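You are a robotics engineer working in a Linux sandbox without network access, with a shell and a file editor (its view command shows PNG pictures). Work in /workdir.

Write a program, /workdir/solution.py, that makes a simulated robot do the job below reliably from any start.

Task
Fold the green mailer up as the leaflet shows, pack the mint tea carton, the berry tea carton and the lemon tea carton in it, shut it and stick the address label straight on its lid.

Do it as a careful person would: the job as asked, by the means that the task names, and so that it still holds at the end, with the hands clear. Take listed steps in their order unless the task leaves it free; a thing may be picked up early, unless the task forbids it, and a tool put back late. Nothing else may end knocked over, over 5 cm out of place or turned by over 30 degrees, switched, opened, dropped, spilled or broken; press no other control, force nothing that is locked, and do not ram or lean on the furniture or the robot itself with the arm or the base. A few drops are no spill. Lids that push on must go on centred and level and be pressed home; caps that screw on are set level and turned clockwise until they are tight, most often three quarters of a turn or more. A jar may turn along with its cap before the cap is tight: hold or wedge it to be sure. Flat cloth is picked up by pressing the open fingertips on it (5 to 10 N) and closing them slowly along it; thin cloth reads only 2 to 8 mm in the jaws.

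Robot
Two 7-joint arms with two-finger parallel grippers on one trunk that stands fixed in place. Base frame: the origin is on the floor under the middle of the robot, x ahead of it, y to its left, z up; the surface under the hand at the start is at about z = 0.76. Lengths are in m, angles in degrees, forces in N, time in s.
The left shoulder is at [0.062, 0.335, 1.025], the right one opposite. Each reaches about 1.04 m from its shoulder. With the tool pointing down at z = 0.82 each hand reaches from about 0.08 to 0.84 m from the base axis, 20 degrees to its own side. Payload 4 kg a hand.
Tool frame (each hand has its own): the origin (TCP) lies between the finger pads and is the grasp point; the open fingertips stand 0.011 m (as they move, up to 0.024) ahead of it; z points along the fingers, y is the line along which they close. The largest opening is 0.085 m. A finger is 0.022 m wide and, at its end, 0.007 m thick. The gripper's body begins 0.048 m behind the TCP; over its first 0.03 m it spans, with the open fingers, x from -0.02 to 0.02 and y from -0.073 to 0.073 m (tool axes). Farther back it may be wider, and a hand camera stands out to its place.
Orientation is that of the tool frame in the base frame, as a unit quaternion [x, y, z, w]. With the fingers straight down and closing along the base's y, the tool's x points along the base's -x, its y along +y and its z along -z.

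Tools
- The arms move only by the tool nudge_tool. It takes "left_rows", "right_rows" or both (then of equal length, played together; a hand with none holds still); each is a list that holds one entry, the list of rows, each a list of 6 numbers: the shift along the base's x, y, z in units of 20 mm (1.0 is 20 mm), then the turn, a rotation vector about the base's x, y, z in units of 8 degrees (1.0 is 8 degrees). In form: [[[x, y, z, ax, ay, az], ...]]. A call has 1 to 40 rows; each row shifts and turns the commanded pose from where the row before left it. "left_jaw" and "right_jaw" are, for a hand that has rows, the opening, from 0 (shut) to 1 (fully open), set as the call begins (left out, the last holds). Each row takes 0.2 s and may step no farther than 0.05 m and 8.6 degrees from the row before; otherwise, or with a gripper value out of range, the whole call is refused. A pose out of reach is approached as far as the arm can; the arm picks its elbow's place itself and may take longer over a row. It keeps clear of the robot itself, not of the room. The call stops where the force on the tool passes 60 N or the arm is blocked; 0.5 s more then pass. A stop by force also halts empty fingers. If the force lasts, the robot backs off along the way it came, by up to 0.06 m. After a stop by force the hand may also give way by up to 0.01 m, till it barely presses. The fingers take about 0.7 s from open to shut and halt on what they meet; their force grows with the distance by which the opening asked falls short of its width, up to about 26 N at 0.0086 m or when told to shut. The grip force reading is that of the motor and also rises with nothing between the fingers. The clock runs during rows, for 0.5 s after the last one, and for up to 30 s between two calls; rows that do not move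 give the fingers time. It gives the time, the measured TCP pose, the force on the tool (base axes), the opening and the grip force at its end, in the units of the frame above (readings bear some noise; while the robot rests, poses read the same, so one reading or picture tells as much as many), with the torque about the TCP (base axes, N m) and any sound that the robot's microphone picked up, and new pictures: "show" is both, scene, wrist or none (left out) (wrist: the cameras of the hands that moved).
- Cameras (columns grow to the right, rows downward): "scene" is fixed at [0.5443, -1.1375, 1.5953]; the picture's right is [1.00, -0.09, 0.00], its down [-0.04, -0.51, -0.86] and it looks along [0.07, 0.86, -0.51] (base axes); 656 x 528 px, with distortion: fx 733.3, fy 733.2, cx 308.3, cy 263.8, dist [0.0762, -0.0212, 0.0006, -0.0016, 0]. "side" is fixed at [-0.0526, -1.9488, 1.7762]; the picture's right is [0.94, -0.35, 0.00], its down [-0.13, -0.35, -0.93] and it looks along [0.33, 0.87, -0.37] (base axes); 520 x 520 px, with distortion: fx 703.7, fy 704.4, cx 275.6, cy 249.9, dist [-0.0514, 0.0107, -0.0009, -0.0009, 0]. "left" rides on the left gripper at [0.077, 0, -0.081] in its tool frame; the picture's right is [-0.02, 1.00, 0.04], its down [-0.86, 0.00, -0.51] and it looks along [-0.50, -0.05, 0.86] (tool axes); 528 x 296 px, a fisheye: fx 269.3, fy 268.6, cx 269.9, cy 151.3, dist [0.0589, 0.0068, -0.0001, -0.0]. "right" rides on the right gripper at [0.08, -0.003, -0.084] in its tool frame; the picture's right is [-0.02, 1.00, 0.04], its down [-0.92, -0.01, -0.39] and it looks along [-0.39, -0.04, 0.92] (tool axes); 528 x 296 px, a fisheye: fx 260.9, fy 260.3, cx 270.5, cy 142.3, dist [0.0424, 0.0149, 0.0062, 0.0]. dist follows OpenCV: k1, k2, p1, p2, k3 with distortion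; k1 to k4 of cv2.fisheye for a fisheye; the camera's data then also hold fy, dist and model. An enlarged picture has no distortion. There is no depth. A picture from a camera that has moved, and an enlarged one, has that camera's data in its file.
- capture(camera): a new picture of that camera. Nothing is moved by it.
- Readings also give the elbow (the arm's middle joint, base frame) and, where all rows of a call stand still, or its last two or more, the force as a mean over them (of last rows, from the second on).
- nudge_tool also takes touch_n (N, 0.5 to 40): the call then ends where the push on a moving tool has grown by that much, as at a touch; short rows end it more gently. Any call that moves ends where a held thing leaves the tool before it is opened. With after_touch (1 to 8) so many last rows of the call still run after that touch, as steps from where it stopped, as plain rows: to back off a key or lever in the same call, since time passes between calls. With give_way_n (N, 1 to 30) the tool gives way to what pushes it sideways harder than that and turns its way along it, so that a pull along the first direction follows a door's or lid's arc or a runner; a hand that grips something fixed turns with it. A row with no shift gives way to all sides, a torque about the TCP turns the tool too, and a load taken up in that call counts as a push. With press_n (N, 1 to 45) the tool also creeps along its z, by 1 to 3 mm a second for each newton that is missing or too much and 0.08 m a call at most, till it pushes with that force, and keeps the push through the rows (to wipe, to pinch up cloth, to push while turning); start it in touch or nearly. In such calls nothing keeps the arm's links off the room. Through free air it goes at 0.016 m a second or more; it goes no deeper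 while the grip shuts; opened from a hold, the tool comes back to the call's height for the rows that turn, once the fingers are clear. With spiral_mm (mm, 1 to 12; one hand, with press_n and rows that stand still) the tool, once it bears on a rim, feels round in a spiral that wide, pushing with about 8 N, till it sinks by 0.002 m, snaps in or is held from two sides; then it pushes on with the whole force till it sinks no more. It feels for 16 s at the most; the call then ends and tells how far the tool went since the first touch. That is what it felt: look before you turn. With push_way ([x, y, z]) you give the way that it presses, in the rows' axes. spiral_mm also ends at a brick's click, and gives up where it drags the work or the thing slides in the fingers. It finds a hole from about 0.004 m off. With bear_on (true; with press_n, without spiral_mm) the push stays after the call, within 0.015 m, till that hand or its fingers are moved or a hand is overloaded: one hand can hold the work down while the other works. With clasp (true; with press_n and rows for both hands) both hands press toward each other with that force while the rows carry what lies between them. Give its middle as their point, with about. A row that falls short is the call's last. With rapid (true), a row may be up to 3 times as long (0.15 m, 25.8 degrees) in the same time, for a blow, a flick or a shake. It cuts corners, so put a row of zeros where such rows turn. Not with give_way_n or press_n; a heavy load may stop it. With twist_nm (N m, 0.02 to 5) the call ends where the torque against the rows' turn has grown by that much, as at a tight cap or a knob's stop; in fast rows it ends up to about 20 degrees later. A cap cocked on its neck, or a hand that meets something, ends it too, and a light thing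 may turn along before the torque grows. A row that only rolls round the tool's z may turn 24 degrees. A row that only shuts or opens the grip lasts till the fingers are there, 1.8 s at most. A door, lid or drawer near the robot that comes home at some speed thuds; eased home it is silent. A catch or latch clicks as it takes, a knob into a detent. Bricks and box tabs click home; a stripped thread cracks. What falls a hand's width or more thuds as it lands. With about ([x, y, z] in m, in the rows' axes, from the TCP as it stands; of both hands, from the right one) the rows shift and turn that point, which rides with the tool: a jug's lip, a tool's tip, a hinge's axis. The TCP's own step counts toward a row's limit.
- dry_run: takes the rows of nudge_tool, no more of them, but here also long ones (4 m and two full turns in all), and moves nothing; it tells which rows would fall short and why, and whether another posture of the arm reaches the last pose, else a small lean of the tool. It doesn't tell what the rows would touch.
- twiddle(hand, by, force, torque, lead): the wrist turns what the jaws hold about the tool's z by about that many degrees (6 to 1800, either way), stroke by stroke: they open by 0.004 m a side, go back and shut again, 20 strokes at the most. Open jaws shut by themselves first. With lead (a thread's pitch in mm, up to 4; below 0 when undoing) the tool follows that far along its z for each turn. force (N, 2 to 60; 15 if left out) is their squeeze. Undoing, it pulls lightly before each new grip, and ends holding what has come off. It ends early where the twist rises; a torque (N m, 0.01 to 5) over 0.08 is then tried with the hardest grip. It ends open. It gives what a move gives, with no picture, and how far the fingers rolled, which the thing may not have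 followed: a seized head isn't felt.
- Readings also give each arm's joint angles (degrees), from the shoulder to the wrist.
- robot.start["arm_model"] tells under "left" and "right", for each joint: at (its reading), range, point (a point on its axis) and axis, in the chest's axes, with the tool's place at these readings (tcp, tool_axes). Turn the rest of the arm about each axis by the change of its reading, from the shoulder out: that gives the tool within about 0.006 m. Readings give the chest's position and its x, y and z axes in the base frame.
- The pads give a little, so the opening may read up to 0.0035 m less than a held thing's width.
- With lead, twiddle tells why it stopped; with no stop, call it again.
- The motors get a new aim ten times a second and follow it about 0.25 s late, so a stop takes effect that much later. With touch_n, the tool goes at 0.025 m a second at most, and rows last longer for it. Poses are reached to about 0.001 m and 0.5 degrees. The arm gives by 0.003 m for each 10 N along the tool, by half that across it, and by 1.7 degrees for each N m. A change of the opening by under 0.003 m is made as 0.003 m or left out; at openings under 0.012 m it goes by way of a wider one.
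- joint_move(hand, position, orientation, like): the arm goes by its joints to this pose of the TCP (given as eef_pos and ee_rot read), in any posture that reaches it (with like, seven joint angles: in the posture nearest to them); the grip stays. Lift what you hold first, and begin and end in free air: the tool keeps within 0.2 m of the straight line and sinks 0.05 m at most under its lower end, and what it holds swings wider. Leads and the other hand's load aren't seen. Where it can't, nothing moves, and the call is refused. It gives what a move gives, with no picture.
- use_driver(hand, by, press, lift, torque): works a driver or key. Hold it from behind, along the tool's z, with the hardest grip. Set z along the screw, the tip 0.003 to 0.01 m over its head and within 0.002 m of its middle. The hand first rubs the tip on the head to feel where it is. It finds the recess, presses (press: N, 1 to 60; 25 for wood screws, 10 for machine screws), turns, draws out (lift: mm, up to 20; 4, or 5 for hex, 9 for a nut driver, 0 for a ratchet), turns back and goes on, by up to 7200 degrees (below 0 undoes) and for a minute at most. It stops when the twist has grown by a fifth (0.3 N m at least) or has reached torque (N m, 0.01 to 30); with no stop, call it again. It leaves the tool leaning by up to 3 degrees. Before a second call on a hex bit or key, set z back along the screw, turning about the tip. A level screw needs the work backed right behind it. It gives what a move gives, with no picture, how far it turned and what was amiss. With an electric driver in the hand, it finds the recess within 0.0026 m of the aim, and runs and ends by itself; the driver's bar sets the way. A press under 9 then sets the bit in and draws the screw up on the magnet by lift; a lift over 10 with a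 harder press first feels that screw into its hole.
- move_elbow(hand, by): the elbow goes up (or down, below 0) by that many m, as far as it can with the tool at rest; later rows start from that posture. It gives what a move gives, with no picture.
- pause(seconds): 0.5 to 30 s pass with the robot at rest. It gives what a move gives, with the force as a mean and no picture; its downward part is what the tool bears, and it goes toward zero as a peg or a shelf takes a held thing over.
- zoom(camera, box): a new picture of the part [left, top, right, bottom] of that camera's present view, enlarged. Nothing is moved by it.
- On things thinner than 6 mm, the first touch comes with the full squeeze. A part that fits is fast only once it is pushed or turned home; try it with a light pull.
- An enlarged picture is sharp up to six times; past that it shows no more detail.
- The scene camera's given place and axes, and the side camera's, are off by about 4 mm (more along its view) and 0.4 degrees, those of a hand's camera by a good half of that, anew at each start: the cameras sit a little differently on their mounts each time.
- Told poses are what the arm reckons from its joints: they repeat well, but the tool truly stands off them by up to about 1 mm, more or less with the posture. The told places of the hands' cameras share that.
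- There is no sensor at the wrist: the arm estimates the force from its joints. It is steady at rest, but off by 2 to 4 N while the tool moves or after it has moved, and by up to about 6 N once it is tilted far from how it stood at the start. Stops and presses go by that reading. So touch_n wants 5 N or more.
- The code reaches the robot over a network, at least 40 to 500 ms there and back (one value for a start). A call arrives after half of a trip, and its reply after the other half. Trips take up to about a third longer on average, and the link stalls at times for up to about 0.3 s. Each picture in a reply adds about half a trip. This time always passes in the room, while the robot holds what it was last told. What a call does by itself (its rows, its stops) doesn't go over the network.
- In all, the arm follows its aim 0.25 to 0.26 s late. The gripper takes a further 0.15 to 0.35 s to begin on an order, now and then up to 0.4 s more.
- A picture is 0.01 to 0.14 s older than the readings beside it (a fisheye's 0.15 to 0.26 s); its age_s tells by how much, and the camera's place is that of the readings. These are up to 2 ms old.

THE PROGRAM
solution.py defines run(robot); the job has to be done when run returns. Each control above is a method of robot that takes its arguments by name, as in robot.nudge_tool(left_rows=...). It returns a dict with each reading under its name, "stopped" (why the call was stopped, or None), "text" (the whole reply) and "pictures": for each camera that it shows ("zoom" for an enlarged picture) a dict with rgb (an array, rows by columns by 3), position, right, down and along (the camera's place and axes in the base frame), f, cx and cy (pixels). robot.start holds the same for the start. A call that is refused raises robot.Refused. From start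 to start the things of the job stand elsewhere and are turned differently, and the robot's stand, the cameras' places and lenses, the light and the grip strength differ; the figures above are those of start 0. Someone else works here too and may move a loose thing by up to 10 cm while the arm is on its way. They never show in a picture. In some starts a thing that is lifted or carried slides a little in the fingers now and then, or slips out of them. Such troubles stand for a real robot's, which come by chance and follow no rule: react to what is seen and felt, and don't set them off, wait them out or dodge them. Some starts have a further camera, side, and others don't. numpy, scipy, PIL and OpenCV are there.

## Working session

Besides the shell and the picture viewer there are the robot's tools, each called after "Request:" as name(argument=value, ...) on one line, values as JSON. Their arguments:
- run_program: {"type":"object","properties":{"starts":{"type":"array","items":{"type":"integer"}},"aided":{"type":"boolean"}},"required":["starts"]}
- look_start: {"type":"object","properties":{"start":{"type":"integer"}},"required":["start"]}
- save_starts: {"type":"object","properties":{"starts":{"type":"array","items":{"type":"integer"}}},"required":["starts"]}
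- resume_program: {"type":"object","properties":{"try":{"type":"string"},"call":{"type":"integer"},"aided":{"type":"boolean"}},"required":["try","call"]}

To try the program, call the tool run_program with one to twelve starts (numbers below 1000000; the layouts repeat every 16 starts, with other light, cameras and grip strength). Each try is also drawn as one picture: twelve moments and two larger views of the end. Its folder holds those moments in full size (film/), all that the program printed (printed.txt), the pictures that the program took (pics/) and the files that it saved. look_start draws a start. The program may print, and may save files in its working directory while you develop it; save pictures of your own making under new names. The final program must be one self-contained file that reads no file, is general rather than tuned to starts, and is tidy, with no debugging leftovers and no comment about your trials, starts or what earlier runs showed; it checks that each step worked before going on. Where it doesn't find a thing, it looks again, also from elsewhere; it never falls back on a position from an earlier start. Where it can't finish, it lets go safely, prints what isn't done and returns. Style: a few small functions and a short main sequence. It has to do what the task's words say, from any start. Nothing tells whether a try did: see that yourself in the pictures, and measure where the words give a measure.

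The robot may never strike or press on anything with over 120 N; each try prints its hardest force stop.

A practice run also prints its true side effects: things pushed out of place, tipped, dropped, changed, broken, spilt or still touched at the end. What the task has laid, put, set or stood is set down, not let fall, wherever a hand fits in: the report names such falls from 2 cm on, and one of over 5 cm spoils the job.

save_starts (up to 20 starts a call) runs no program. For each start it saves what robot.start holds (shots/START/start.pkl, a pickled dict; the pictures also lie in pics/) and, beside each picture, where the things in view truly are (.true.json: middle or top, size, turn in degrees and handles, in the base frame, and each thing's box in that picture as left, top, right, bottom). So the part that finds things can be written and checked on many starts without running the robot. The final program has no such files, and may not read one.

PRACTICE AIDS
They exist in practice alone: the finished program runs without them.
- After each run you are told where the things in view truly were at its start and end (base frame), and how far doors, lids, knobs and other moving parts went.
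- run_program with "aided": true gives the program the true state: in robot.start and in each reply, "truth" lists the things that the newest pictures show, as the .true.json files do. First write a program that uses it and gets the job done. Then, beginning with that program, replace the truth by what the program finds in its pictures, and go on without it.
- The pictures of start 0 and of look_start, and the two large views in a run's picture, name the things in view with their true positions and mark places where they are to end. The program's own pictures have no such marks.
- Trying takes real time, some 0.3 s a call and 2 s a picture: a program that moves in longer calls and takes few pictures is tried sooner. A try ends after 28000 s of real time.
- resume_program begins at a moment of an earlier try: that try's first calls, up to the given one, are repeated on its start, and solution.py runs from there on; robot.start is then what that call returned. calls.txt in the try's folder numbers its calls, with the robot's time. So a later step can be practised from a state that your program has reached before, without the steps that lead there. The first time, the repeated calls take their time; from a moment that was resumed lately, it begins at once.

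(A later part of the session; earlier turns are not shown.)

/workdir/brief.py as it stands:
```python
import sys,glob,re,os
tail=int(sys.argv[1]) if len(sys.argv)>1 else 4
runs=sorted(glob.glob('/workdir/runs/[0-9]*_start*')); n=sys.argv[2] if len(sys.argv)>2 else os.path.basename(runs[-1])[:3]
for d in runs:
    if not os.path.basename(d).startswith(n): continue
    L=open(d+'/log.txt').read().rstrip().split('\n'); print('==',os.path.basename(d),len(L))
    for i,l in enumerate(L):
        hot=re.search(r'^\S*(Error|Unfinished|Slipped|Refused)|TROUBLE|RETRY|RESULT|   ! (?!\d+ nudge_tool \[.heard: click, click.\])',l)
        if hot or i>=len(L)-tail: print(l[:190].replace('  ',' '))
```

Request:
run_program(starts=[10006,10013,10008,10002,10007,10009,10012,10014,10015])

```text
start 10006: the program ran to its end; ended at 1286 s after 511 calls; force stops 0; side effects: none; picture: runs/064_start10006/film.png
truly, at the start (base frame, m): green mailer middle [0.579, -0.112, 0.765], turned -135.0 degrees; mint tea carton middle [0.566, 0.239, 0.779], turned 5.0 degrees; green mailer inside top [0.582, -0.115, 0.766], turned -135.0 degrees; berry tea carton middle [0.557, 0.324, 0.779], turned -170.0 degrees; lemon tea carton middle [0.589, 0.159, 0.779], turned -149.0 degrees; address label middle [0.543, -0.449, 0.838], turned -77.0 degrees; green mailer right outer wall middle [0.493, -0.199, 0.765], turned to -0.0 degrees (shut 90.0, open 0.0); green mailer right wall top middle [0.467, -0.226, 0.765], turned to 0.0 degrees (shut 90.0, open 0.0); green mailer right front ear middle [0.441, -0.129, 0.765], turned to -0.0 degrees (shut 90.0, open 0.0); green mailer right back ear middle [0.565, -0.25, 0.765], turned to 0.0 degrees (shut 90.0, open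 0.0); green mailer right inner wall middle [0.441, -0.252, 0.765], turned to 0.0 degrees (shut 90.0, open 0.0); green mailer front wall middle [0.517, -0.05, 0.765], turned to 0.0 degrees (shut 90.0, open 0.0); green mailer back wall middle [0.642, -0.174, 0.765], turned to -0.0 degrees (shut 90.0, open 0.0); green mailer right lid wing middle [0.632, -0.307, 0.765], turned to 0.0 degrees (shut 90.0, open 0.0); tea carton board middle [0.578, 0.234, 0.767], turned 7.0 degrees; green mailer lid middle [0.704, -0.234, 0.765], turned to -0.0 degrees (shut 90.0, open 0.0)
truly, at the end (base frame, m): green mailer middle [0.577, -0.009, 0.765], turned -91.0 degrees; mint tea carton middle [0.586, -0.01, 0.774], turned 180.0 degrees; green mailer inside top [0.581, -0.01, 0.766], turned -91.0 degrees; berry tea carton middle [0.586, -0.01, 0.79], turned -1.0 degrees; lemon tea carton middle [0.584, -0.01, 0.806], turned 179.0 degrees; address label middle [0.543, -0.449, 0.838], turned -77.0 degrees; green mailer left wall top middle [0.578, 0.076, 0.833], turned to 83.5 degrees (shut 90.0, open 0.0); green mailer left lid wing middle [0.58, 0.068, 0.805], turned to 89.1 degrees (shut 90.0, open 0.0); green mailer left outer wall middle [0.578, 0.079, 0.799], turned to 89.6 degrees (shut 90.0, open 0.0); green mailer left inner wall middle [0.578, 0.072, 0.8], turned to 95.9 degrees (shut 90.0, open 0.0); green mailer left back ear middle [0.607, 0.075, 0.797], turned to 89.5 degrees (shut 90.0, open 0.0); green mailer left front ear middle [0.548, 0.076, 0.797], turned to 89.5 degrees (shut 90.0, open 0.0); green mailer lid middle [0.577, -0.009, 0.83], turned to 91.4 degrees (shut 90.0, open 0.0); green mailer back wall middle [0.63, -0.01, 0.799], turned to 91.1 degrees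 (shut 90.0, open 0.0); tea carton board middle [0.572, 0.238, 0.767], turned 4.0 degrees; green mailer tuck flap middle [0.526, -0.009, 0.798], turned to 88.2 degrees (shut 90.0, open 0.0)
truly, parts that move: green mailer right outer wall turns from 90 (shut) to 0 (open) degrees: -0 at the start, -0 to 90 on the way, 89.6 at the end; green mailer right wall top turns from 90 (shut) to 0 (open) degrees: 0 at the start, 0 to 98 on the way, 85.9 at the end; green mailer right front ear turns from 90 (shut) to 0 (open) degrees: -0 at the start, -14.4 to 150.8 on the way, 89.5 at the end; green mailer right back ear turns from 90 (shut) to 0 (open) degrees: 0 at the start, -7.2 to 152.7 on the way, 89.5 at the end; green mailer right inner wall turns from 90 (shut) to 0 (open) degrees: 0 at the start, 0 to 100.2 on the way, 94.4 at the end; green mailer front wall turns from 90 (shut) to 0 (open) degrees: 0 at the start, 0 to 142 on the way, 89.3 at the end; green mailer back wall turns from 90 (shut) to 0 (open) degrees: -0 at the start, -0.6 to 138.7 on the way, 91.1 at the end; green mailer right lid wing turns from 90 (shut) to 0 (open) degrees: 0 at the start, -1.7 to 90.8 on the way, 88.2 at the end

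start 10013: the program ran to its end; ended at 1017 s after 425 calls; force stops 0; side effects: none; picture: runs/064_start10013/film.png
truly, at the start (base frame, m): green mailer middle [0.501, 0.053, 0.753], turned -137.0 degrees; mint tea carton middle [0.571, 0.385, 0.768], turned -148.0 degrees; green mailer inside top [0.503, 0.05, 0.754], turned -137.0 degrees; berry tea carton middle [0.478, 0.403, 0.768], turned -99.0 degrees; lemon tea carton middle [0.404, 0.407, 0.768], turned -129.0 degrees; address label middle [0.494, -0.385, 0.827], turned -51.0 degrees; tea carton board middle [0.486, 0.392, 0.756], turned -95.0 degrees; water jug middle [0.647, 0.623, 0.856], turned 173.0 degrees; kettle lid middle [0.862, 0.52, 0.966], turned to -0.0 degrees (shut 0.0, open 82.0); milk jug middle [0.799, 0.324, 0.801], turned -123.0 degrees; kettle middle [0.834, 0.523, 0.865], turned 174.0 degrees; green mailer right outer wall middle [0.411, -0.03, 0.753], turned to -0.0 degrees (shut 90.0, open 0.0); green mailer right wall top middle [0.383, -0.055, 0.753], turned to 0.0 degrees (shut 90.0, open 0.0); green mailer left front ear middle [0.522, 0.191, 0.753], turned to -0.0 degrees (shut 90.0, open 0.0); green mailer right front ear middle [0.362, 0.043, 0.753], turned to -0.0 degrees (shut 90.0, open 0.0); green mailer left inner wall middle [0.645, 0.186, 0.753], turned to 0.0 degrees (shut 90.0, open 0.0)
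truly, at the end (base frame, m): green mailer middle [0.58, 0.0, 0.753], turned -91.0 degrees; mint tea carton middle [0.578, -0.001, 0.763], turned 179.0 degrees; green mailer inside top [0.584, 0.0, 0.754], turned -91.0 degrees; berry tea carton middle [0.576, -0.002, 0.78], turned 180.0 degrees; lemon tea carton middle [0.573, -0.002, 0.797], turned 179.0 degrees; address label middle [0.58, -0.019, 0.82], turned -93.0 degrees; green mailer left wall top middle [0.581, 0.085, 0.821], turned to 83.0 degrees (shut 90.0, open 0.0); green mailer right wall top middle [0.579, -0.085, 0.821], turned to 84.4 degrees (shut 90.0, open 0.0); green mailer left lid wing middle [0.583, 0.078, 0.794], turned to 89.1 degrees (shut 90.0, open 0.0); green mailer left outer wall middle [0.581, 0.089, 0.787], turned to 89.6 degrees (shut 90.0, open 0.0); green mailer right lid wing middle [0.581, -0.078, 0.793], turned to 88.1 degrees (shut 90.0, open 0.0); green mailer right outer wall middle [0.579, -0.088, 0.787], turned to 89.7 degrees (shut 90.0, open 0.0); green mailer left front ear middle [0.551, 0.086, 0.786], turned to 89.5 degrees (shut 90.0, open 0.0); green mailer left inner wall middle [0.581, 0.082, 0.788], turned to 96.4 degrees (shut 90.0, open 0.0); green mailer right inner wall middle [0.579, -0.082, 0.788], turned to 96.0 degrees (shut 90.0, open 0.0); green mailer right front ear middle [0.548, -0.084, 0.786], turned to 89.5 degrees (shut 90.0, open 0.0)
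truly, parts that move: kettle lid turns from 0 (shut) to 82 (open) degrees: -0 at the start, -0 to -0 on the way, -0 at the end; green mailer right outer wall turns from 90 (shut) to 0 (open) degrees: -0 at the start, -0 to 89.7 on the way, 89.7 at the end; green mailer right wall top turns from 90 (shut) to 0 (open) degrees: 0 at the start, 0 to 98 on the way, 84.4 at the end; green mailer left front ear turns from 90 (shut) to 0 (open) degrees: -0 at the start, -18.3 to 150.7 on the way, 89.5 at the end; green mailer right front ear turns from 90 (shut) to 0 (open) degrees: -0 at the start, -18.3 to 149.8 on the way, 89.5 at the end; green mailer left inner wall turns from 90 (shut) to 0 (open) degrees: 0 at the start, 0 to 103.1 on the way, 96.4 at the end; green mailer right lid wing turns from 90 (shut) to 0 (open) degrees: 0 at the start, -1.4 to 92.9 on the way, 88.1 at the end; green mailer left outer wall turns from 90 (shut) to 0 (open) degrees: -0 at the start, -0 to 90.3 on the way, 89.6 at the end

start 10008: the program ran to its end; ended at 955 s after 390 calls; force stops 0; side effects: none; picture: runs/064_start10008/film.png
truly, at the start (base frame, m): green mailer middle [0.482, 0.087, 0.763], turned -123.0 degrees; mint tea carton middle [0.355, 0.358, 0.779], turned 136.0 degrees; green mailer inside top [0.485, 0.085, 0.764], turned -123.0 degrees; berry tea carton middle [0.413, 0.391, 0.779], turned 123.0 degrees; lemon tea carton middle [0.5, 0.377, 0.779], turned 114.0 degrees; address label middle [0.445, -0.289, 0.837], turned -76.0 degrees; tea carton board middle [0.429, 0.377, 0.766], turned -75.0 degrees; water jug middle [0.613, 0.638, 0.866], turned 112.0 degrees; green mailer right back ear middle [0.496, -0.051, 0.763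], turned to 0.0 degrees (shut 90.0, open 0.0); green mailer right wall top middle [0.396, -0.048, 0.763], turned to 0.0 degrees (shut 90.0, open 0.0); green mailer right outer wall middle [0.416, -0.016, 0.763], turned to -0.0 degrees (shut 90.0, open 0.0); green mailer left front ear middle [0.467, 0.225, 0.763], turned to -0.0 degrees (shut 90.0, open 0.0); green mailer right inner wall middle [0.376, -0.079, 0.763], turned to 0.0 degrees (shut 90.0, open 0.0); green mailer right lid wing middle [0.574, -0.093, 0.763], turned to 0.0 degrees (shut 90.0, open 0.0); green mailer left inner wall middle [0.588, 0.253, 0.763], turned to 0.0 degrees (shut 90.0, open 0.0); label feeder middle [0.491, -0.277, 0.799], turned -76.0 degrees
truly, at the end (base frame, m): green mailer middle [0.575, 0.002, 0.763], turned -91.0 degrees; mint tea carton middle [0.588, -0.001, 0.773], turned -1.0 degrees; green mailer inside top [0.579, 0.001, 0.764], turned -91.0 degrees; berry tea carton middle [0.587, -0.001, 0.792], turned -1.0 degrees; lemon tea carton middle [0.585, -0.001, 0.81], turned -1.0 degrees; address label middle [0.445, -0.289, 0.837], turned -76.0 degrees; green mailer right wall top middle [0.573, -0.084, 0.831], turned to 84.9 degrees (shut 90.0, open 0.0); green mailer left wall top middle [0.577, 0.087, 0.831], turned to 83.5 degrees (shut 90.0, open 0.0); green mailer right lid wing middle [0.569, -0.076, 0.822], turned to 88.1 degrees (shut 90.0, open 0.0); green mailer left lid wing middle [0.573, 0.079, 0.822], turned to 88.8 degrees (shut 90.0, open 0.0); green mailer right outer wall middle [0.573, -0.087, 0.797], turned to 89.7 degrees (shut 90.0, open 0.0); green mailer left outer wall middle [0.577, 0.09, 0.797], turned to 89.6 degrees (shut 90.0, open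 0.0); green mailer right inner wall middle [0.573, -0.08, 0.798], turned to 95.5 degrees (shut 90.0, open 0.0); green mailer right front ear middle [0.544, -0.083, 0.795], turned to 89.5 degrees (shut 90.0, open 0.0); green mailer left inner wall middle [0.577, 0.083, 0.798], turned to 95.8 degrees (shut 90.0, open 0.0); green mailer left front ear middle [0.548, 0.087, 0.795], turned to 89.5 degrees (shut 90.0, open 0.0)
truly, parts that move: green mailer right back ear turns from 90 (shut) to 0 (open) degrees: 0 at the start, -6.5 to 151.9 on the way, 89.5 at the end; green mailer right wall top turns from 90 (shut) to 0 (open) degrees: 0 at the start, 0 to 98.1 on the way, 84.9 at the end; green mailer right outer wall turns from 90 (shut) to 0 (open) degrees: -0 at the start, -0 to 90 on the way, 89.7 at the end; green mailer left front ear turns from 90 (shut) to 0 (open) degrees: -0 at the start, -13.1 to 150.5 on the way, 89.5 at the end; green mailer right inner wall turns from 90 (shut) to 0 (open) degrees: 0 at the start, 0 to 107.5 on the way, 95.5 at the end; green mailer right lid wing turns from 90 (shut) to 0 (open) degrees: 0 at the start, -0.9 to 91.4 on the way, 88.1 at the end; green mailer left inner wall turns from 90 (shut) to 0 (open) degrees: 0 at the start, 0 to 107.8 on the way, 95.8 at the end; green mailer left outer wall turns from 90 (shut) to 0 (open) degrees: -0 at the start, -0 to 90.3 on the way, 89.6 at the end

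start 10002: the program ran to its end; ended at 1180 s after 434 calls; force stops 0; side effects: none; picture: runs/064_start10002/film.png
truly, at the start (base frame, m): green mailer middle [0.609, 0.132, 0.761], turned -104.0 degrees; mint tea carton middle [0.607, 0.449, 0.776], turned 102.0 degrees; green mailer inside top [0.613, 0.131, 0.763], turned -104.0 degrees; berry tea carton middle [0.689, 0.449, 0.776], turned 100.0 degrees; lemon tea carton middle [0.524, 0.421, 0.776], turned -74.0 degrees; address label middle [0.565, -0.19, 0.835], turned -93.0 degrees; green mailer right front ear middle [0.498, 0.048, 0.761], turned to -0.0 degrees (shut 90.0, open 0.0); green mailer right inner wall middle [0.56, -0.059, 0.761], turned to 0.0 degrees (shut 90.0, open 0.0); green mailer right wall top middle [0.569, -0.023, 0.761], turned to 0.0 degrees (shut 90.0, open 0.0); green mailer right outer wall middle [0.579, 0.013, 0.761], turned to -0.0 degrees (shut 90.0, open 0.0); green mailer front wall middle [0.524, 0.153, 0.761], turned to 0.0 degrees (shut 90.0, open 0.0); tea carton board middle [0.601, 0.439, 0.764], turned 103.0 degrees; green mailer left front ear middle [0.552, 0.258, 0.761], turned to -0.0 degrees (shut 90.0, open 0.0); label feeder middle [0.613, -0.192, 0.797], turned -93.0 degrees; green mailer right back ear middle [0.666, 0.005, 0.761], turned to 0.0 degrees (shut 90.0, open 0.0); green mailer left inner wall middle [0.658, 0.322, 0.761], turned to 0.0 degrees (shut 90.0, open 0.0)
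truly, at the end (base frame, m): green mailer middle [0.575, 0.003, 0.761], turned -91.0 degrees; mint tea carton middle [0.583, 0.002, 0.771], turned -1.0 degrees; green mailer inside top [0.579, 0.003, 0.763], turned -91.0 degrees; berry tea carton middle [0.581, 0.003, 0.787], turned -1.0 degrees; lemon tea carton middle [0.577, 0.003, 0.803], turned 179.0 degrees; address label middle [0.573, -0.015, 0.829], turned -94.0 degrees; green mailer right wall top middle [0.574, -0.082, 0.83], turned to 84.8 degrees (shut 90.0, open 0.0); green mailer left wall top middle [0.576, 0.089, 0.83], turned to 83.8 degrees (shut 90.0, open 0.0); green mailer right lid wing middle [0.575, -0.075, 0.802], turned to 88.1 degrees (shut 90.0, open 0.0); green mailer right outer wall middle [0.573, -0.085, 0.795], turned to 89.7 degrees (shut 90.0, open 0.0); label feeder middle [0.613, -0.192, 0.797], turned -93.0 degrees; green mailer right inner wall middle [0.574, -0.079, 0.796], turned to 95.5 degrees (shut 90.0, open 0.0); green mailer right front ear middle [0.543, -0.081, 0.794], turned to 89.5 degrees (shut 90.0, open 0.0); green mailer left lid wing middle [0.577, 0.081, 0.802], turned to 89.1 degrees (shut 90.0, open 0.0); green mailer left outer wall middle [0.576, 0.092, 0.795], turned to 89.6 degrees (shut 90.0, open 0.0); green mailer left front ear middle [0.545, 0.089, 0.794], turned to 89.5 degrees (shut 90.0, open 0.0)
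truly, parts that move: green mailer right front ear turns from 90 (shut) to 0 (open) degrees: -0 at the start, -16.7 to 151 on the way, 89.5 at the end; green mailer right inner wall turns from 90 (shut) to 0 (open) degrees: 0 at the start, 0 to 106.3 on the way, 95.5 at the end; green mailer right wall top turns from 90 (shut) to 0 (open) degrees: 0 at the start, 0 to 98 on the way, 84.8 at the end; green mailer right outer wall turns from 90 (shut) to 0 (open) degrees: -0 at the start, -0 to 89.9 on the way, 89.7 at the end; green mailer front wall turns from 90 (shut) to 0 (open) degrees: 0 at the start, 0 to 142.5 on the way, 89.3 at the end; green mailer left front ear turns from 90 (shut) to 0 (open) degrees: -0 at the start, -16.7 to 151.5 on the way, 89.5 at the end; green mailer right back ear turns from 90 (shut) to 0 (open) degrees: 0 at the start, -6.9 to 152.6 on the way, 89.5 at the end; green mailer left inner wall turns from 90 (shut) to 0 (open) degrees: 0 at the start, 0 to 109.1 on the way, 95.5 at the end

start 10007: the program ran to its end; ended at 1060 s after 427 calls; force stops 0; side effects: none; picture: runs/064_start10007/film.png
truly, at the start (base frame, m): green mailer middle [0.474, 0.017, 0.753], turned -82.0 degrees; mint tea carton middle [0.5, 0.342, 0.768], turned 167.0 degrees; green mailer inside top [0.478, 0.017, 0.755], turned -82.0 degrees; berry tea carton middle [0.405, 0.372, 0.768], turned 99.0 degrees; lemon tea carton middle [0.583, 0.36, 0.768], turned 84.0 degrees; address label middle [0.474, -0.358, 0.827], turned -99.0 degrees; green mailer right outer wall middle [0.491, -0.105, 0.753], turned to -0.0 degrees (shut 90.0, open 0.0); green mailer right front ear middle [0.404, -0.103, 0.753], turned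 to -0.0 degrees (shut 90.0, open 0.0); green mailer right wall top middle [0.496, -0.142, 0.753], turned to 0.0 degrees (shut 90.0, open 0.0); green mailer right inner wall middle [0.501, -0.178, 0.753], turned to 0.0 degrees (shut 90.0, open 0.0); green mailer front wall middle [0.388, 0.005, 0.753], turned to 0.0 degrees (shut 90.0, open 0.0); green mailer right back ear middle [0.575, -0.079, 0.753], turned to 0.0 degrees (shut 90.0, open 0.0); green mailer back wall middle [0.562, 0.029, 0.753], turned to -0.0 degrees (shut 90.0, open 0.0); tea carton board middle [0.494, 0.364, 0.756], turned -85.0 degrees; green mailer right lid wing middle [0.661, -0.06, 0.753], turned to 0.0 degrees (shut 90.0, open 0.0); green mailer left front ear middle [0.374, 0.113, 0.753], turned to -0.0 degrees (shut 90.0, open 0.0)
truly, at the end (base frame, m): green mailer middle [0.572, 0.001, 0.753], turned -88.0 degrees; mint tea carton middle [0.578, 0.0, 0.763], turned 2.0 degrees; green mailer inside top [0.576, 0.001, 0.755], turned -88.0 degrees; berry tea carton middle [0.579, 0.001, 0.78], turned 2.0 degrees; lemon tea carton middle [0.575, 0.001, 0.796], turned 2.0 degrees; address label middle [0.573, -0.018, 0.821], turned -89.0 degrees; green mailer right wall top middle [0.575, -0.084, 0.822], turned to 85.6 degrees (shut 90.0, open 0.0); green mailer left wall top middle [0.57, 0.086, 0.822], turned to 84.8 degrees (shut 90.0, open 0.0); green mailer right lid wing middle [0.576, -0.076, 0.794], turned to 88.5 degrees (shut 90.0, open 0.0); green mailer left lid wing middle [0.572, 0.079, 0.794], turned to 89.1 degrees (shut 90.0, open 0.0); green mailer right outer wall middle [0.575, -0.087, 0.788], turned to 89.6 degrees (shut 90.0, open 0.0); green mailer left outer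 wall middle [0.57, 0.09, 0.788], turned to 89.6 degrees (shut 90.0, open 0.0); green mailer right front ear middle [0.544, -0.085, 0.786], turned to 89.5 degrees (shut 90.0, open 0.0); green mailer right inner wall middle [0.575, -0.08, 0.789], turned to 94.3 degrees (shut 90.0, open 0.0); green mailer left inner wall middle [0.57, 0.083, 0.789], turned to 94.6 degrees (shut 90.0, open 0.0); green mailer left front ear middle [0.54, 0.086, 0.786], turned to 89.5 degrees (shut 90.0, open 0.0)
truly, parts that move: green mailer right outer wall turns from 90 (shut) to 0 (open) degrees: -0 at the start, -0 to 89.9 on the way, 89.6 at the end; green mailer right front ear turns from 90 (shut) to 0 (open) degrees: -0 at the start, -13.2 to 149.9 on the way, 89.5 at the end; green mailer right wall top turns from 90 (shut) to 0 (open) degrees: 0 at the start, 0 to 98 on the way, 85.6 at the end; green mailer right inner wall turns from 90 (shut) to 0 (open) degrees: 0 at the start, 0 to 107.1 on the way, 94.3 at the end; green mailer front wall turns from 90 (shut) to 0 (open) degrees: 0 at the start, 0 to 141.4 on the way, 89.3 at the end; green mailer right back ear turns from 90 (shut) to 0 (open) degrees: 0 at the start, -5.8 to 152.7 on the way, 89.5 at the end; green mailer back wall turns from 90 (shut) to 0 (open) degrees: -0 at the start, -0.5 to 138.1 on the way, 91 at the end; green mailer right lid wing turns from 90 (shut) to 0 (open) degrees: 0 at the start, -1 to 90.9 on the way, 88.5 at the end

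start 10009: the program ran to its end; ended at 1270 s after 538 calls; force stops 0; side effects: none; picture: runs/064_start10009/film.png
truly, at the start (base frame, m): green mailer middle [0.594, 0.012, 0.754], turned 30.0 degrees; mint tea carton middle [0.478, 0.366, 0.768], turned 85.0 degrees; green mailer inside top [0.592, 0.015, 0.755], turned 30.0 degrees; berry tea carton middle [0.545, 0.351, 0.768], turned 82.0 degrees; lemon tea carton middle [0.643, 0.338, 0.768], turned -81.0 degrees; address label middle [0.528, -0.276, 0.828], turned -93.0 degrees; green mailer left inner wall middle [0.424, -0.087, 0.754], turned to 0.0 degrees (shut 90.0, open 0.0); green mailer left wall top middle [0.456, -0.069, 0.754], turned to 0.0 degrees (shut 90.0, open 0.0); green mailer left outer wall middle [0.488, -0.05, 0.754], turned to -0.0 degrees (shut 90.0, open 0.0); green mailer left back ear middle [0.456, 0.032, 0.754], turned to 0.0 degrees (shut 90.0, open 0.0); green mailer left lid wing middle [0.418, 0.111, 0.754], turned to 0.0 degrees (shut 90.0, open 0.0); green mailer left front ear middle [0.544, -0.118, 0.754], turned to -0.0 degrees (shut 90.0, open 0.0); green mailer back wall middle [0.55, 0.088, 0.754], turned to -0.0 degrees (shut 90.0, open 0.0); green mailer lid middle [0.506, 0.163, 0.754], turned to -0.0 degrees (shut 90.0, open 0.0); green mailer front wall middle [0.638, -0.064, 0.754], turned to 0.0 degrees (shut 90.0, open 0.0); label feeder middle [0.576, -0.278, 0.79], turned -93.0 degrees
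truly, at the end (base frame, m): green mailer middle [0.576, 0.001, 0.754], turned -91.0 degrees; mint tea carton middle [0.573, 0.003, 0.763], turned -1.0 degrees; green mailer inside top [0.58, 0.001, 0.755], turned -91.0 degrees; berry tea carton middle [0.574, 0.003, 0.779], turned -1.0 degrees; lemon tea carton middle [0.576, 0.001, 0.795], turned 179.0 degrees; address label middle [0.575, -0.02, 0.821], turned -91.0 degrees; green mailer right wall top middle [0.574, -0.084, 0.822], turned to 85.4 degrees (shut 90.0, open 0.0); green mailer left wall top middle [0.577, 0.086, 0.822], turned to 84.7 degrees (shut 90.0, open 0.0); green mailer right lid wing middle [0.576, -0.077, 0.795], turned to 88.1 degrees (shut 90.0, open 0.0); green mailer left lid wing middle [0.579, 0.078, 0.795], turned to 89.1 degrees (shut 90.0, open 0.0); green mailer right outer wall middle [0.574, -0.087, 0.788], turned to 89.7 degrees (shut 90.0, open 0.0); green mailer left outer wall middle [0.578, 0.09, 0.788], turned to 89.6 degrees (shut 90.0, open 0.0); green mailer right inner wall middle [0.574, -0.081, 0.789], turned to 95.0 degrees (shut 90.0, open 0.0); green mailer left front ear middle [0.547, 0.087, 0.787], turned to 89.5 degrees (shut 90.0, open 0.0); green mailer left inner wall middle [0.577, 0.083, 0.789], turned to 94.7 degrees (shut 90.0, open 0.0); green mailer right front ear middle [0.544, -0.083, 0.787], turned to 89.5 degrees (shut 90.0, open 0.0)
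truly, parts that move: green mailer left inner wall turns from 90 (shut) to 0 (open) degrees: 0 at the start, 0 to 109.5 on the way, 94.7 at the end; green mailer left wall top turns from 90 (shut) to 0 (open) degrees: 0 at the start, 0 to 96.4 on the way, 84.7 at the end; green mailer left outer wall turns from 90 (shut) to 0 (open) degrees: -0 at the start, -0 to 90.3 on the way, 89.6 at the end; green mailer left back ear turns from 90 (shut) to 0 (open) degrees: 0 at the start, -0.9 to 153 on the way, 89.5 at the end; green mailer left lid wing turns from 90 (shut) to 0 (open) degrees: 0 at the start, -0.9 to 92.6 on the way, 89.1 at the end; green mailer left front ear turns from 90 (shut) to 0 (open) degrees: -0 at the start, -17.7 to 151.3 on the way, 89.5 at the end; green mailer back wall turns from 90 (shut) to 0 (open) degrees: -0 at the start, -0 to 138.1 on the way, 91 at the end; green mailer lid turns from 90 (shut) to 0 (open) degrees: -0 at the start, -50.4 to 91.5 on the way, 91.5 at the end

start 10012: the program ran to its end; ended at 865 s after 354 calls; force stops 0; side effects: none; picture: runs/064_start10012/film.png
truly, at the start (base frame, m): green mailer middle [0.532, 0.079, 0.766], turned -49.0 degrees; mint tea carton middle [0.399, 0.383, 0.78], turned 102.0 degrees; green mailer inside top [0.535, 0.082, 0.767], turned -49.0 degrees; berry tea carton middle [0.469, 0.389, 0.78], turned -82.0 degrees; lemon tea carton middle [0.561, 0.438, 0.78], turned 117.0 degrees; address label middle [0.487, -0.322, 0.84], turned -101.0 degrees; green mailer right front ear middle [0.537, -0.06, 0.766], turned to -0.0 degrees (shut 90.0, open 0.0); green mailer right outer wall middle [0.612, -0.014, 0.766], turned to -0.0 degrees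 (shut 90.0, open 0.0); green mailer right wall top middle [0.636, -0.042, 0.766], turned to 0.0 degrees (shut 90.0, open 0.0); water jug middle [0.662, 0.636, 0.869], turned 110.0 degrees; green mailer right inner wall middle [0.66, -0.07, 0.766], turned to 0.0 degrees (shut 90.0, open 0.0); green mailer front wall middle [0.465, 0.022, 0.766], turned to 0.0 degrees (shut 90.0, open 0.0); tea carton board middle [0.486, 0.413, 0.768], turned -64.0 degrees; green mailer right back ear middle [0.669, 0.053, 0.766], turned to 0.0 degrees (shut 90.0, open 0.0); label feeder middle [0.534, -0.332, 0.802], turned -101.0 degrees; green mailer back wall middle [0.599, 0.137, 0.766], turned to -0.0 degrees (shut 90.0, open 0.0)
truly, at the end (base frame, m): green mailer middle [0.517, 0.044, 0.766], turned -93.0 degrees; mint tea carton middle [0.522, 0.074, 0.775], turned -2.0 degrees; green mailer inside top [0.521, 0.044, 0.767], turned -93.0 degrees; berry tea carton middle [0.469, 0.389, 0.78], turned -82.0 degrees; lemon tea carton middle [0.561, 0.438, 0.78], turned 117.0 degrees; address label middle [0.487, -0.322, 0.84], turned -101.0 degrees; green mailer tuck flap middle [0.633, 0.039, 0.954], turned to -0.0 degrees (shut 90.0, open 0.0); green mailer lid middle [0.595, 0.041, 0.88], turned to -26.2 degrees (shut 90.0, open 0.0); green mailer left lid wing middle [0.599, 0.143, 0.88], turned to 1.1 degrees (shut 90.0, open 0.0); green mailer left wall top middle [0.52, 0.129, 0.834], turned to 84.1 degrees (shut 90.0, open 0.0); green mailer right lid wing middle [0.591, -0.061, 0.88], turned to -0.4 degrees (shut 90.0, open 0.0); green mailer right wall top middle [0.513, -0.041, 0.834], turned to 83.2 degrees (shut 90.0, open 0.0); green mailer left inner wall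 middle [0.52, 0.126, 0.801], turned to 95.2 degrees (shut 90.0, open 0.0); green mailer back wall middle [0.571, 0.042, 0.8], turned to 89.2 degrees (shut 90.0, open 0.0); green mailer front wall middle [0.462, 0.047, 0.799], turned to 89.3 degrees (shut 90.0, open 0.0); green mailer left outer wall middle [0.521, 0.133, 0.8], turned to 89.6 degrees (shut 90.0, open 0.0)
truly, parts that move: green mailer right front ear turns from 90 (shut) to 0 (open) degrees: -0 at the start, -16.1 to 150.3 on the way, 89.5 at the end; green mailer right outer wall turns from 90 (shut) to 0 (open) degrees: -0 at the start, -0 to 89.8 on the way, 89.6 at the end; green mailer right wall top turns from 90 (shut) to 0 (open) degrees: 0 at the start, 0 to 98.1 on the way, 83.2 at the end; green mailer right inner wall turns from 90 (shut) to 0 (open) degrees: 0 at the start, 0 to 105.5 on the way, 96.2 at the end; green mailer front wall turns from 90 (shut) to 0 (open) degrees: 0 at the start, 0 to 142.3 on the way, 89.3 at the end; green mailer right back ear turns from 90 (shut) to 0 (open) degrees: 0 at the start, -7.2 to 153.3 on the way, 89.5 at the end; green mailer back wall turns from 90 (shut) to 0 (open) degrees: -0 at the start, -0.4 to 138.5 on the way, 89.2 at the end; green mailer left back ear turns from 90 (shut) to 0 (open) degrees: 0 at the start, -0.9 to 152.7 on the way, 89.5 at the end

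start 10014: the program ran to its end; ended at 1001 s after 421 calls; force stops 0; side effects: none; picture: runs/064_start10014/film.png
truly, at the start (base frame, m): green mailer middle [0.503, 0.05, 0.755], turned -107.0 degrees; mint tea carton middle [0.406, 0.409, 0.771], turned 162.0 degrees; green mailer inside top [0.507, 0.049, 0.757], turned -107.0 degrees; berry tea carton middle [0.387, 0.33, 0.771], turned 136.0 degrees; lemon tea carton middle [0.428, 0.482, 0.771], turned -15.0 degrees; address label middle [0.43, -0.241, 0.829], turned -102.0 degrees; tea carton board middle [0.408, 0.402, 0.758], turned 158.0 degrees; water jug middle [0.568, 0.615, 0.859], turned 120.0 degrees; green mailer right front ear middle [0.388, -0.029, 0.755], turned to -0.0 degrees (shut 90.0, open 0.0); green mailer front wall middle [0.419, 0.076, 0.755], turned to 0.0 degrees (shut 90.0, open 0.0); green mailer right outer wall middle [0.467, -0.067, 0.755], turned to -0.0 degrees (shut 90.0, open 0.0); green mailer right wall top middle [0.456, -0.103, 0.755], turned to 0.0 degrees (shut 90.0, open 0.0); green mailer left inner wall middle [0.561, 0.238, 0.755], turned to 0.0 degrees (shut 90.0, open 0.0); green mailer right inner wall middle [0.445, -0.138, 0.755], turned to 0.0 degrees (shut 90.0, open 0.0); green mailer left front ear middle [0.453, 0.179, 0.755], turned to -0.0 degrees (shut 90.0, open 0.0); green mailer left wall top middle [0.55, 0.202, 0.755], turned to 0.0 degrees (shut 90.0, open 0.0)
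truly, at the end (base frame, m): green mailer middle [0.574, 0.002, 0.755], turned -89.0 degrees; mint tea carton middle [0.574, 0.003, 0.765], turned 1.0 degrees; green mailer inside top [0.578, 0.002, 0.757], turned -89.0 degrees; berry tea carton middle [0.573, 0.002, 0.783], turned 0.0 degrees; lemon tea carton middle [0.57, 0.003, 0.8], turned 180.0 degrees; address label middle [0.574, -0.019, 0.823], turned -89.0 degrees; green mailer left wall top middle [0.573, 0.087, 0.824], turned to 82.6 degrees (shut 90.0, open 0.0); green mailer right wall top middle [0.575, -0.083, 0.824], turned to 85.6 degrees (shut 90.0, open 0.0); green mailer left lid wing middle [0.575, 0.079, 0.796], turned to 89.1 degrees (shut 90.0, open 0.0); green mailer right lid wing middle [0.577, -0.076, 0.796], turned to 88.1 degrees (shut 90.0, open 0.0); green mailer left outer wall middle [0.573, 0.091, 0.79], turned to 89.6 degrees (shut 90.0, open 0.0); green mailer right outer wall middle [0.575, -0.086, 0.79], turned to 89.7 degrees (shut 90.0, open 0.0); green mailer left inner wall middle [0.573, 0.083, 0.791], turned to 96.8 degrees (shut 90.0, open 0.0); green mailer left front ear middle [0.542, 0.087, 0.788], turned to 89.5 degrees (shut 90.0, open 0.0); green mailer right front ear middle [0.545, -0.084, 0.788], turned to 89.5 degrees (shut 90.0, open 0.0); green mailer right inner wall middle [0.575, -0.08, 0.79], turned to 94.7 degrees (shut 90.0, open 0.0)
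truly, parts that move: green mailer right front ear turns from 90 (shut) to 0 (open) degrees: -0 at the start, -18.4 to 150.9 on the way, 89.5 at the end; green mailer front wall turns from 90 (shut) to 0 (open) degrees: 0 at the start, 0 to 143.2 on the way, 89.3 at the end; green mailer right outer wall turns from 90 (shut) to 0 (open) degrees: -0 at the start, -0 to 89.7 on the way, 89.7 at the end; green mailer right wall top turns from 90 (shut) to 0 (open) degrees: 0 at the start, 0 to 98 on the way, 85.6 at the end; green mailer left inner wall turns from 90 (shut) to 0 (open) degrees: 0 at the start, 0 to 109.5 on the way, 96.8 at the end; green mailer right inner wall turns from 90 (shut) to 0 (open) degrees: 0 at the start, 0 to 99.4 on the way, 94.7 at the end; green mailer left front ear turns from 90 (shut) to 0 (open) degrees: -0 at the start, -18.4 to 152.1 on the way, 89.5 at the end; green mailer left wall top turns from 90 (shut) to 0 (open) degrees: 0 at the start, 0 to 96.6 on the way, 82.6 at the end

start 10015: the program ran to its end; ended at 971 s after 424 calls; force stops 0; side effects: none; picture: runs/064_start10015/film.png
truly, at the start (base frame, m): green mailer middle [0.549, 0.053, 0.762], turned -131.0 degrees; mint tea carton middle [0.605, 0.314, 0.777], turned 72.0 degrees; green mailer inside top [0.552, 0.051, 0.764], turned -131.0 degrees; berry tea carton middle [0.517, 0.301, 0.777], turned -119.0 degrees; lemon tea carton middle [0.678, 0.322, 0.777], turned 71.0 degrees; address label middle [0.449, -0.286, 0.836], turned -108.0 degrees; green mailer right wall top middle [0.444, -0.067, 0.762], turned to 0.0 degrees (shut 90.0, open 0.0); green mailer right outer wall middle [0.468, -0.039, 0.762], turned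 to -0.0 degrees (shut 90.0, open 0.0); green mailer right inner wall middle [0.419, -0.095, 0.762], turned to 0.0 degrees (shut 90.0, open 0.0); green mailer right back ear middle [0.542, -0.086, 0.762], turned to 0.0 degrees (shut 90.0, open 0.0); green mailer right front ear middle [0.412, 0.028, 0.762], turned to -0.0 degrees (shut 90.0, open 0.0); tea carton board middle [0.593, 0.317, 0.765], turned -87.0 degrees; green mailer right lid wing middle [0.613, -0.138, 0.762], turned to 0.0 degrees (shut 90.0, open 0.0); green mailer back wall middle [0.615, -0.005, 0.762], turned to -0.0 degrees (shut 90.0, open 0.0); green mailer front wall middle [0.483, 0.111, 0.762], turned to 0.0 degrees (shut 90.0, open 0.0); label feeder middle [0.495, -0.301, 0.798], turned -108.0 degrees
truly, at the end (base frame, m): green mailer middle [0.576, 0.002, 0.762], turned -91.0 degrees; mint tea carton middle [0.583, 0.001, 0.772], turned -1.0 degrees; green mailer inside top [0.58, 0.002, 0.764], turned -91.0 degrees; berry tea carton middle [0.581, 0.001, 0.788], turned 179.0 degrees; lemon tea carton middle [0.577, 0.001, 0.803], turned -1.0 degrees; address label middle [0.576, -0.017, 0.83], turned -93.0 degrees; green mailer right wall top middle [0.575, -0.083, 0.831], turned to 84.7 degrees (shut 90.0, open 0.0); green mailer left wall top middle [0.578, 0.087, 0.831], turned to 83.7 degrees (shut 90.0, open 0.0); green mailer right lid wing middle [0.577, -0.076, 0.803], turned to 88.1 degrees (shut 90.0, open 0.0); green mailer right outer wall middle [0.575, -0.086, 0.797], turned to 89.7 degrees (shut 90.0, open 0.0); green mailer right inner wall middle [0.575, -0.08, 0.797], turned to 95.7 degrees (shut 90.0, open 0.0); green mailer right front ear middle [0.545,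 -0.082, 0.795], turned to 89.5 degrees (shut 90.0, open 0.0); green mailer left lid wing middle [0.579, 0.08, 0.803], turned to 89.1 degrees (shut 90.0, open 0.0); green mailer left outer wall middle [0.578, 0.091, 0.797], turned to 89.6 degrees (shut 90.0, open 0.0); green mailer left front ear middle [0.547, 0.088, 0.795], turned to 89.5 degrees (shut 90.0, open 0.0); green mailer left inner wall middle [0.578, 0.084, 0.798], turned to 95.6 degrees (shut 90.0, open 0.0)
truly, parts that move: green mailer right wall top turns from 90 (shut) to 0 (open) degrees: 0 at the start, 0 to 98 on the way, 84.7 at the end; green mailer right outer wall turns from 90 (shut) to 0 (open) degrees: -0 at the start, -0 to 89.9 on the way, 89.7 at the end; green mailer right inner wall turns from 90 (shut) to 0 (open) degrees: 0 at the start, 0 to 105.7 on the way, 95.7 at the end; green mailer right back ear turns from 90 (shut) to 0 (open) degrees: 0 at the start, -6.6 to 153.2 on the way, 89.5 at the end; green mailer right front ear turns from 90 (shut) to 0 (open) degrees: -0 at the start, -14.7 to 150.3 on the way, 89.5 at the end; green mailer right lid wing turns from 90 (shut) to 0 (open) degrees: 0 at the start, -1 to 91 on the way, 88.1 at the end; green mailer back wall turns from 90 (shut) to 0 (open) degrees: -0 at the start, -0.6 to 138.3 on the way, 91.1 at the end; green mailer front wall turns from 90 (shut) to 0 (open) degrees: 0 at the start, 0 to 142.1 on the way, 89.3 at the end
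```

```bash
cd /workdir && cp -r src src064; python3 brief.py 0 064 | cut -c1-200
```

```text
== 064_start10002 132
  ! 285 nudge_tool ['stopped in row 11 (left hand): the held thing left the tool; the commanded pose is now the measured one']
  RETRY pack_carton something slipped out of the fingers
RESULT The mailer is folded, packed, shut and labelled.
== 064_start10006 151
  ! 382 nudge_tool ["right hand out of reach, approached as far as the arm can: row 16 (row 16: the arm would meet the robot's body; short by 0.01 m and 3.0 degrees)"]
  RETRY pick_label the address label was not found
  ! 445 nudge_tool ["right hand out of reach, approached as far as the arm can: row 16 (row 16: the arm would meet the robot's body; short by 0.015 m and 4.0 degrees)"]
  RETRY pick_label a hand could not get where it had to
  ! 464 nudge_tool ["right hand out of reach, approached as far as the arm can: row 16 (row 16: the arm would meet the robot's body; short by 0.015 m and 4.0 degrees)"]
  RETRY pick_label the address label was not found
RESULT Stopped because the address label was not found. Not done: stick label
== 064_start10007 131
  RETRY pick_carton the fingers missed the berry tea carton
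RESULT The mailer is folded, packed, shut and labelled.
== 064_start10008 135
RESULT Stopped because a crease sprang back. Not done: shut mailer, stick label
== 064_start10009 176
  ! 315 nudge_tool ['heard: thud', 'stopped in row 9 (left hand): the held thing left the tool; the commanded pose is now the measured one']
  RETRY pack_carton something slipped out of the fingers
  RETRY pick_carton the fingers missed the lemon tea carton
  RETRY pick_carton the fingers missed the lemon tea carton
  RETRY pick_carton the fingers missed the lemon tea carton
  RETRY pack_carton the fingers missed the lemon tea carton
  RETRY pick_carton the fingers missed the lemon tea carton
RESULT The mailer is folded, packed, shut and labelled.
== 064_start10012 125
  ! 235 nudge_tool ['heard: thud', 'stopped in row 14 (left hand): the held thing left the tool; the commanded pose is now the measured one']
  RETRY pack_carton something slipped out of the fingers
  RETRY pick_carton the fingers missed the mint tea carton
  RETRY pick_carton the fingers missed the mint tea carton
  RETRY pick_carton the fingers missed the mint tea carton
  RETRY pack_carton the fingers missed the mint tea carton
  RETRY pick_carton the fingers missed the mint tea carton
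  RETRY pick_carton the fingers missed the mint tea carton
  RETRY pick_carton the fingers missed the mint tea carton
  RETRY pack_carton the fingers missed the mint tea carton
RESULT Stopped because the fingers missed the mint tea carton. Not done: pack cartons, shut mailer, stick label
== 064_start10013 129
RESULT The mailer is folded, packed, shut and labelled.
== 064_start10014 127
RESULT The mailer is folded, packed, shut and labelled.
== 064_start10015 128
RESULT The mailer is folded, packed, shut and labelled.
```

```bash
cd /workdir && tail -45 runs/064_start10008/log.txt | cut -c1-130 | grep -v taken; echo; grep -A40 "label f" runs/064_start10006/log.txt | head -16 | cut -c1-110
```

```text
#296 [32] see mailer q=0.92 [520.5  45.1 761.1 -89.4]  lid=-27 | 
#300 lid r F(0,3,-2) e(-1,1,-0) w2.9   
#302 tuck l F(2,4,6) e(1,1,3) w0.0   
#304 free l F(1,1,1) e(-1,-1,-2) w0.0   
#314 elbows r F(-1,1,-1) e(0,-1,-1) w2.9   
#315 wings r F(2,1,-4) e(0,0,-1) w2.9   
#316 wings r F(4,1,-2) e(1,-1,1) w2.9    lj7=-169 rj7=-169
#318 free l F(2,-1,0) e(1,1,-1) w17.9    lj4=138 lj7=-175 rj7=-169
#320 astride l F(1,0,1) e(1,1,0) w49.9    rj7=-169
#322 free r F(0,-0,-0) e(0,-0,0) w17.9    rj4=138 rj7=-175
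#325 pinned [83.6 13.7 71.8] r F(-1,2,28) e(0,0,0) w0.0   
#326 in l F(2,3,4) e(-0,2,0) w51.2   
#327 down l F(-1,1,5) e(-1,-0,0) w49.9   
#328 pressed [ -0.5 -24.4  73.4] l F(1,4,15) e(0,0,0) w50.9   
#339 [33] see mailer q=0.60 [574.8  -1.  761.1 -90.7]  tuck=90 Lw=90 Rw=90 lid=90 | 
#339 [34] see mailer q=0.94 [574.8   0.7 761.1 -90.8]  tuck=47 Lw=69 Rw=69 lid=72 | 
#339 [35] see mailer q=0.43 [574.7  -1.3 761.1 -90.6]  tuck=45 Lw=48 Rw=48 lid=20 | 
#340 astride l F(1,1,0) e(-0,-1,1) w49.9   
#343 pinned [84.  13.4 71.8] r F(-1,3,28) e(0,0,0) w0.0   
#344 in l F(2,-0,4) e(1,1,-1) w49.9   
#345 down l F(2,2,4) e(0,1,-0) w49.9   
#346 pressed [  0.  -22.6  72.7] l F(2,4,13) e(0,0,0) w50.9   
#355 [36] see mailer q=0.61 [574.9  -0.6 761.1 -90.8]  lid=90 tuck=90 Lw=90 Rw=90 | 
#355 [37] see mailer q=0.94 [574.9   0.6 761.1 -90.8]  lid=72 tuck=47 Lw=79 Rw=80 | 
#355 [38] see mailer q=0.94 [574.9   0.5 761.1 -90.9]  lid=72 tuck=47 Lw=69 Rw=69 | 
#356 astride l F(0,1,3) e(0,-0,-1) w49.9   
#359 pinned [83.8 13.1 72. ] r F(-2,3,28) e(0,0,0) w0.0   
#360 in l F(2,-0,3) e(0,0,0) w49.9   
#361 down l F(0,0,5) e(1,0,-0) w49.9   
#362 pressed [ -0.  -22.8  72.7] l F(2,4,13) e(0,0,0) w50.9   
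#371 [39] see mailer q=0.68 [574.8   0.1 761.1 -90.9]  lid=90 tuck=90 Lw=90 Rw=90 | 
#371 [40] see mailer q=0.96 [574.7   0.9 761.1 -91. ]  lid=72 tuck=47 Lw=85 Rw=85 | 
#371 [41] see mailer q=0.95 [574.8   1.  761.1 -91. ]  lid=72 tuck=47 Lw=79 Rw=80 | 
#372 astride l F(-1,1,2) e(-0,0,0) w49.9   
#375 pinned [83.4 14.2 72.2] r F(0,1,29) e(0,0,0) w0.0   
#376 in l F(1,-0,2) e(0,2,0) w49.9   
#377 down l F(1,1,4) e(-0,-1,-0) w49.9   
#378 pressed [ -0.4 -23.4  72.5] l F(4,3,14) e(0,0,0) w50.9   
#387 [42] see mailer q=0.60 [574.5  -0.9 761.1 -90.9]  lid=90 tuck=90 Lw=90 Rw=90 | 
#387 [43] see mailer q=0.96 [574.6   0.7 761.1 -91. ]  lid=74 tuck=47 Lw=87 Rw=87 | 
#387 [44] see mailer q=0.95 [574.6   0.6 761.1 -91. ]  lid=74 tuck=47 Lw=85 Rw=85 | 
RESULT Stopped because a crease sprang back. Not done: shut mailer, stick label

#375 [39] see label f q=1.00 [ 453.8 -230.8   59.8  117.2]  
#378 [40] see address q=0.44 [ 391.3 -390.4   75.    90.7]  [50. 70.]
#381 [41] see address q=0.33 [ 566.  -236.7   75.   -18.2]  [50. 70.]
   ! 382 nudge_tool ["right hand out of reach, approached as far as the arm can: row 16 (row 16: the arm would
#384 [42] see address q=0.31 [ 332.6 -369.    75.     1.5]  [50. 70.]
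#396 [43] see label f q=1.00 [367.6 155.7  60.   42. ]  
#399 [44] see address q=0.35 [434.   -3.2  75.   14.6]  [50.3 70. ]
#402 [45] see address q=0.29 [430.1   7.8  75.   14.7]  [50.3 70. ]
#405 [46] see address q=0.23 [377.1  93.8  75.  -75.7]  [50. 70.]
#417 [47] see label f q=1.00 [ 561.6 -240.2   60.2  138.1]  
#420 [48] see address q=0.32 [ 492.3 -395.3   75.    74.4]  [50. 70.]
#423 [49] see address q=0.31 [ 672.3 -249.1   75.   -17.7]  [50. 70.]
#426 [50] see address q=0.27 [ 429.7 -382.3   75.   -88.9]  [50.1 70. ]
   RETRY pick_label the address label was not found
#438 [51] see label f q=1.00 [ 449.1 -233.8   59.9  121.4]  
#441 [52] see address q=0.42 [ 387.8 -391.1   75.   -89.2]  [50. 70.]
```

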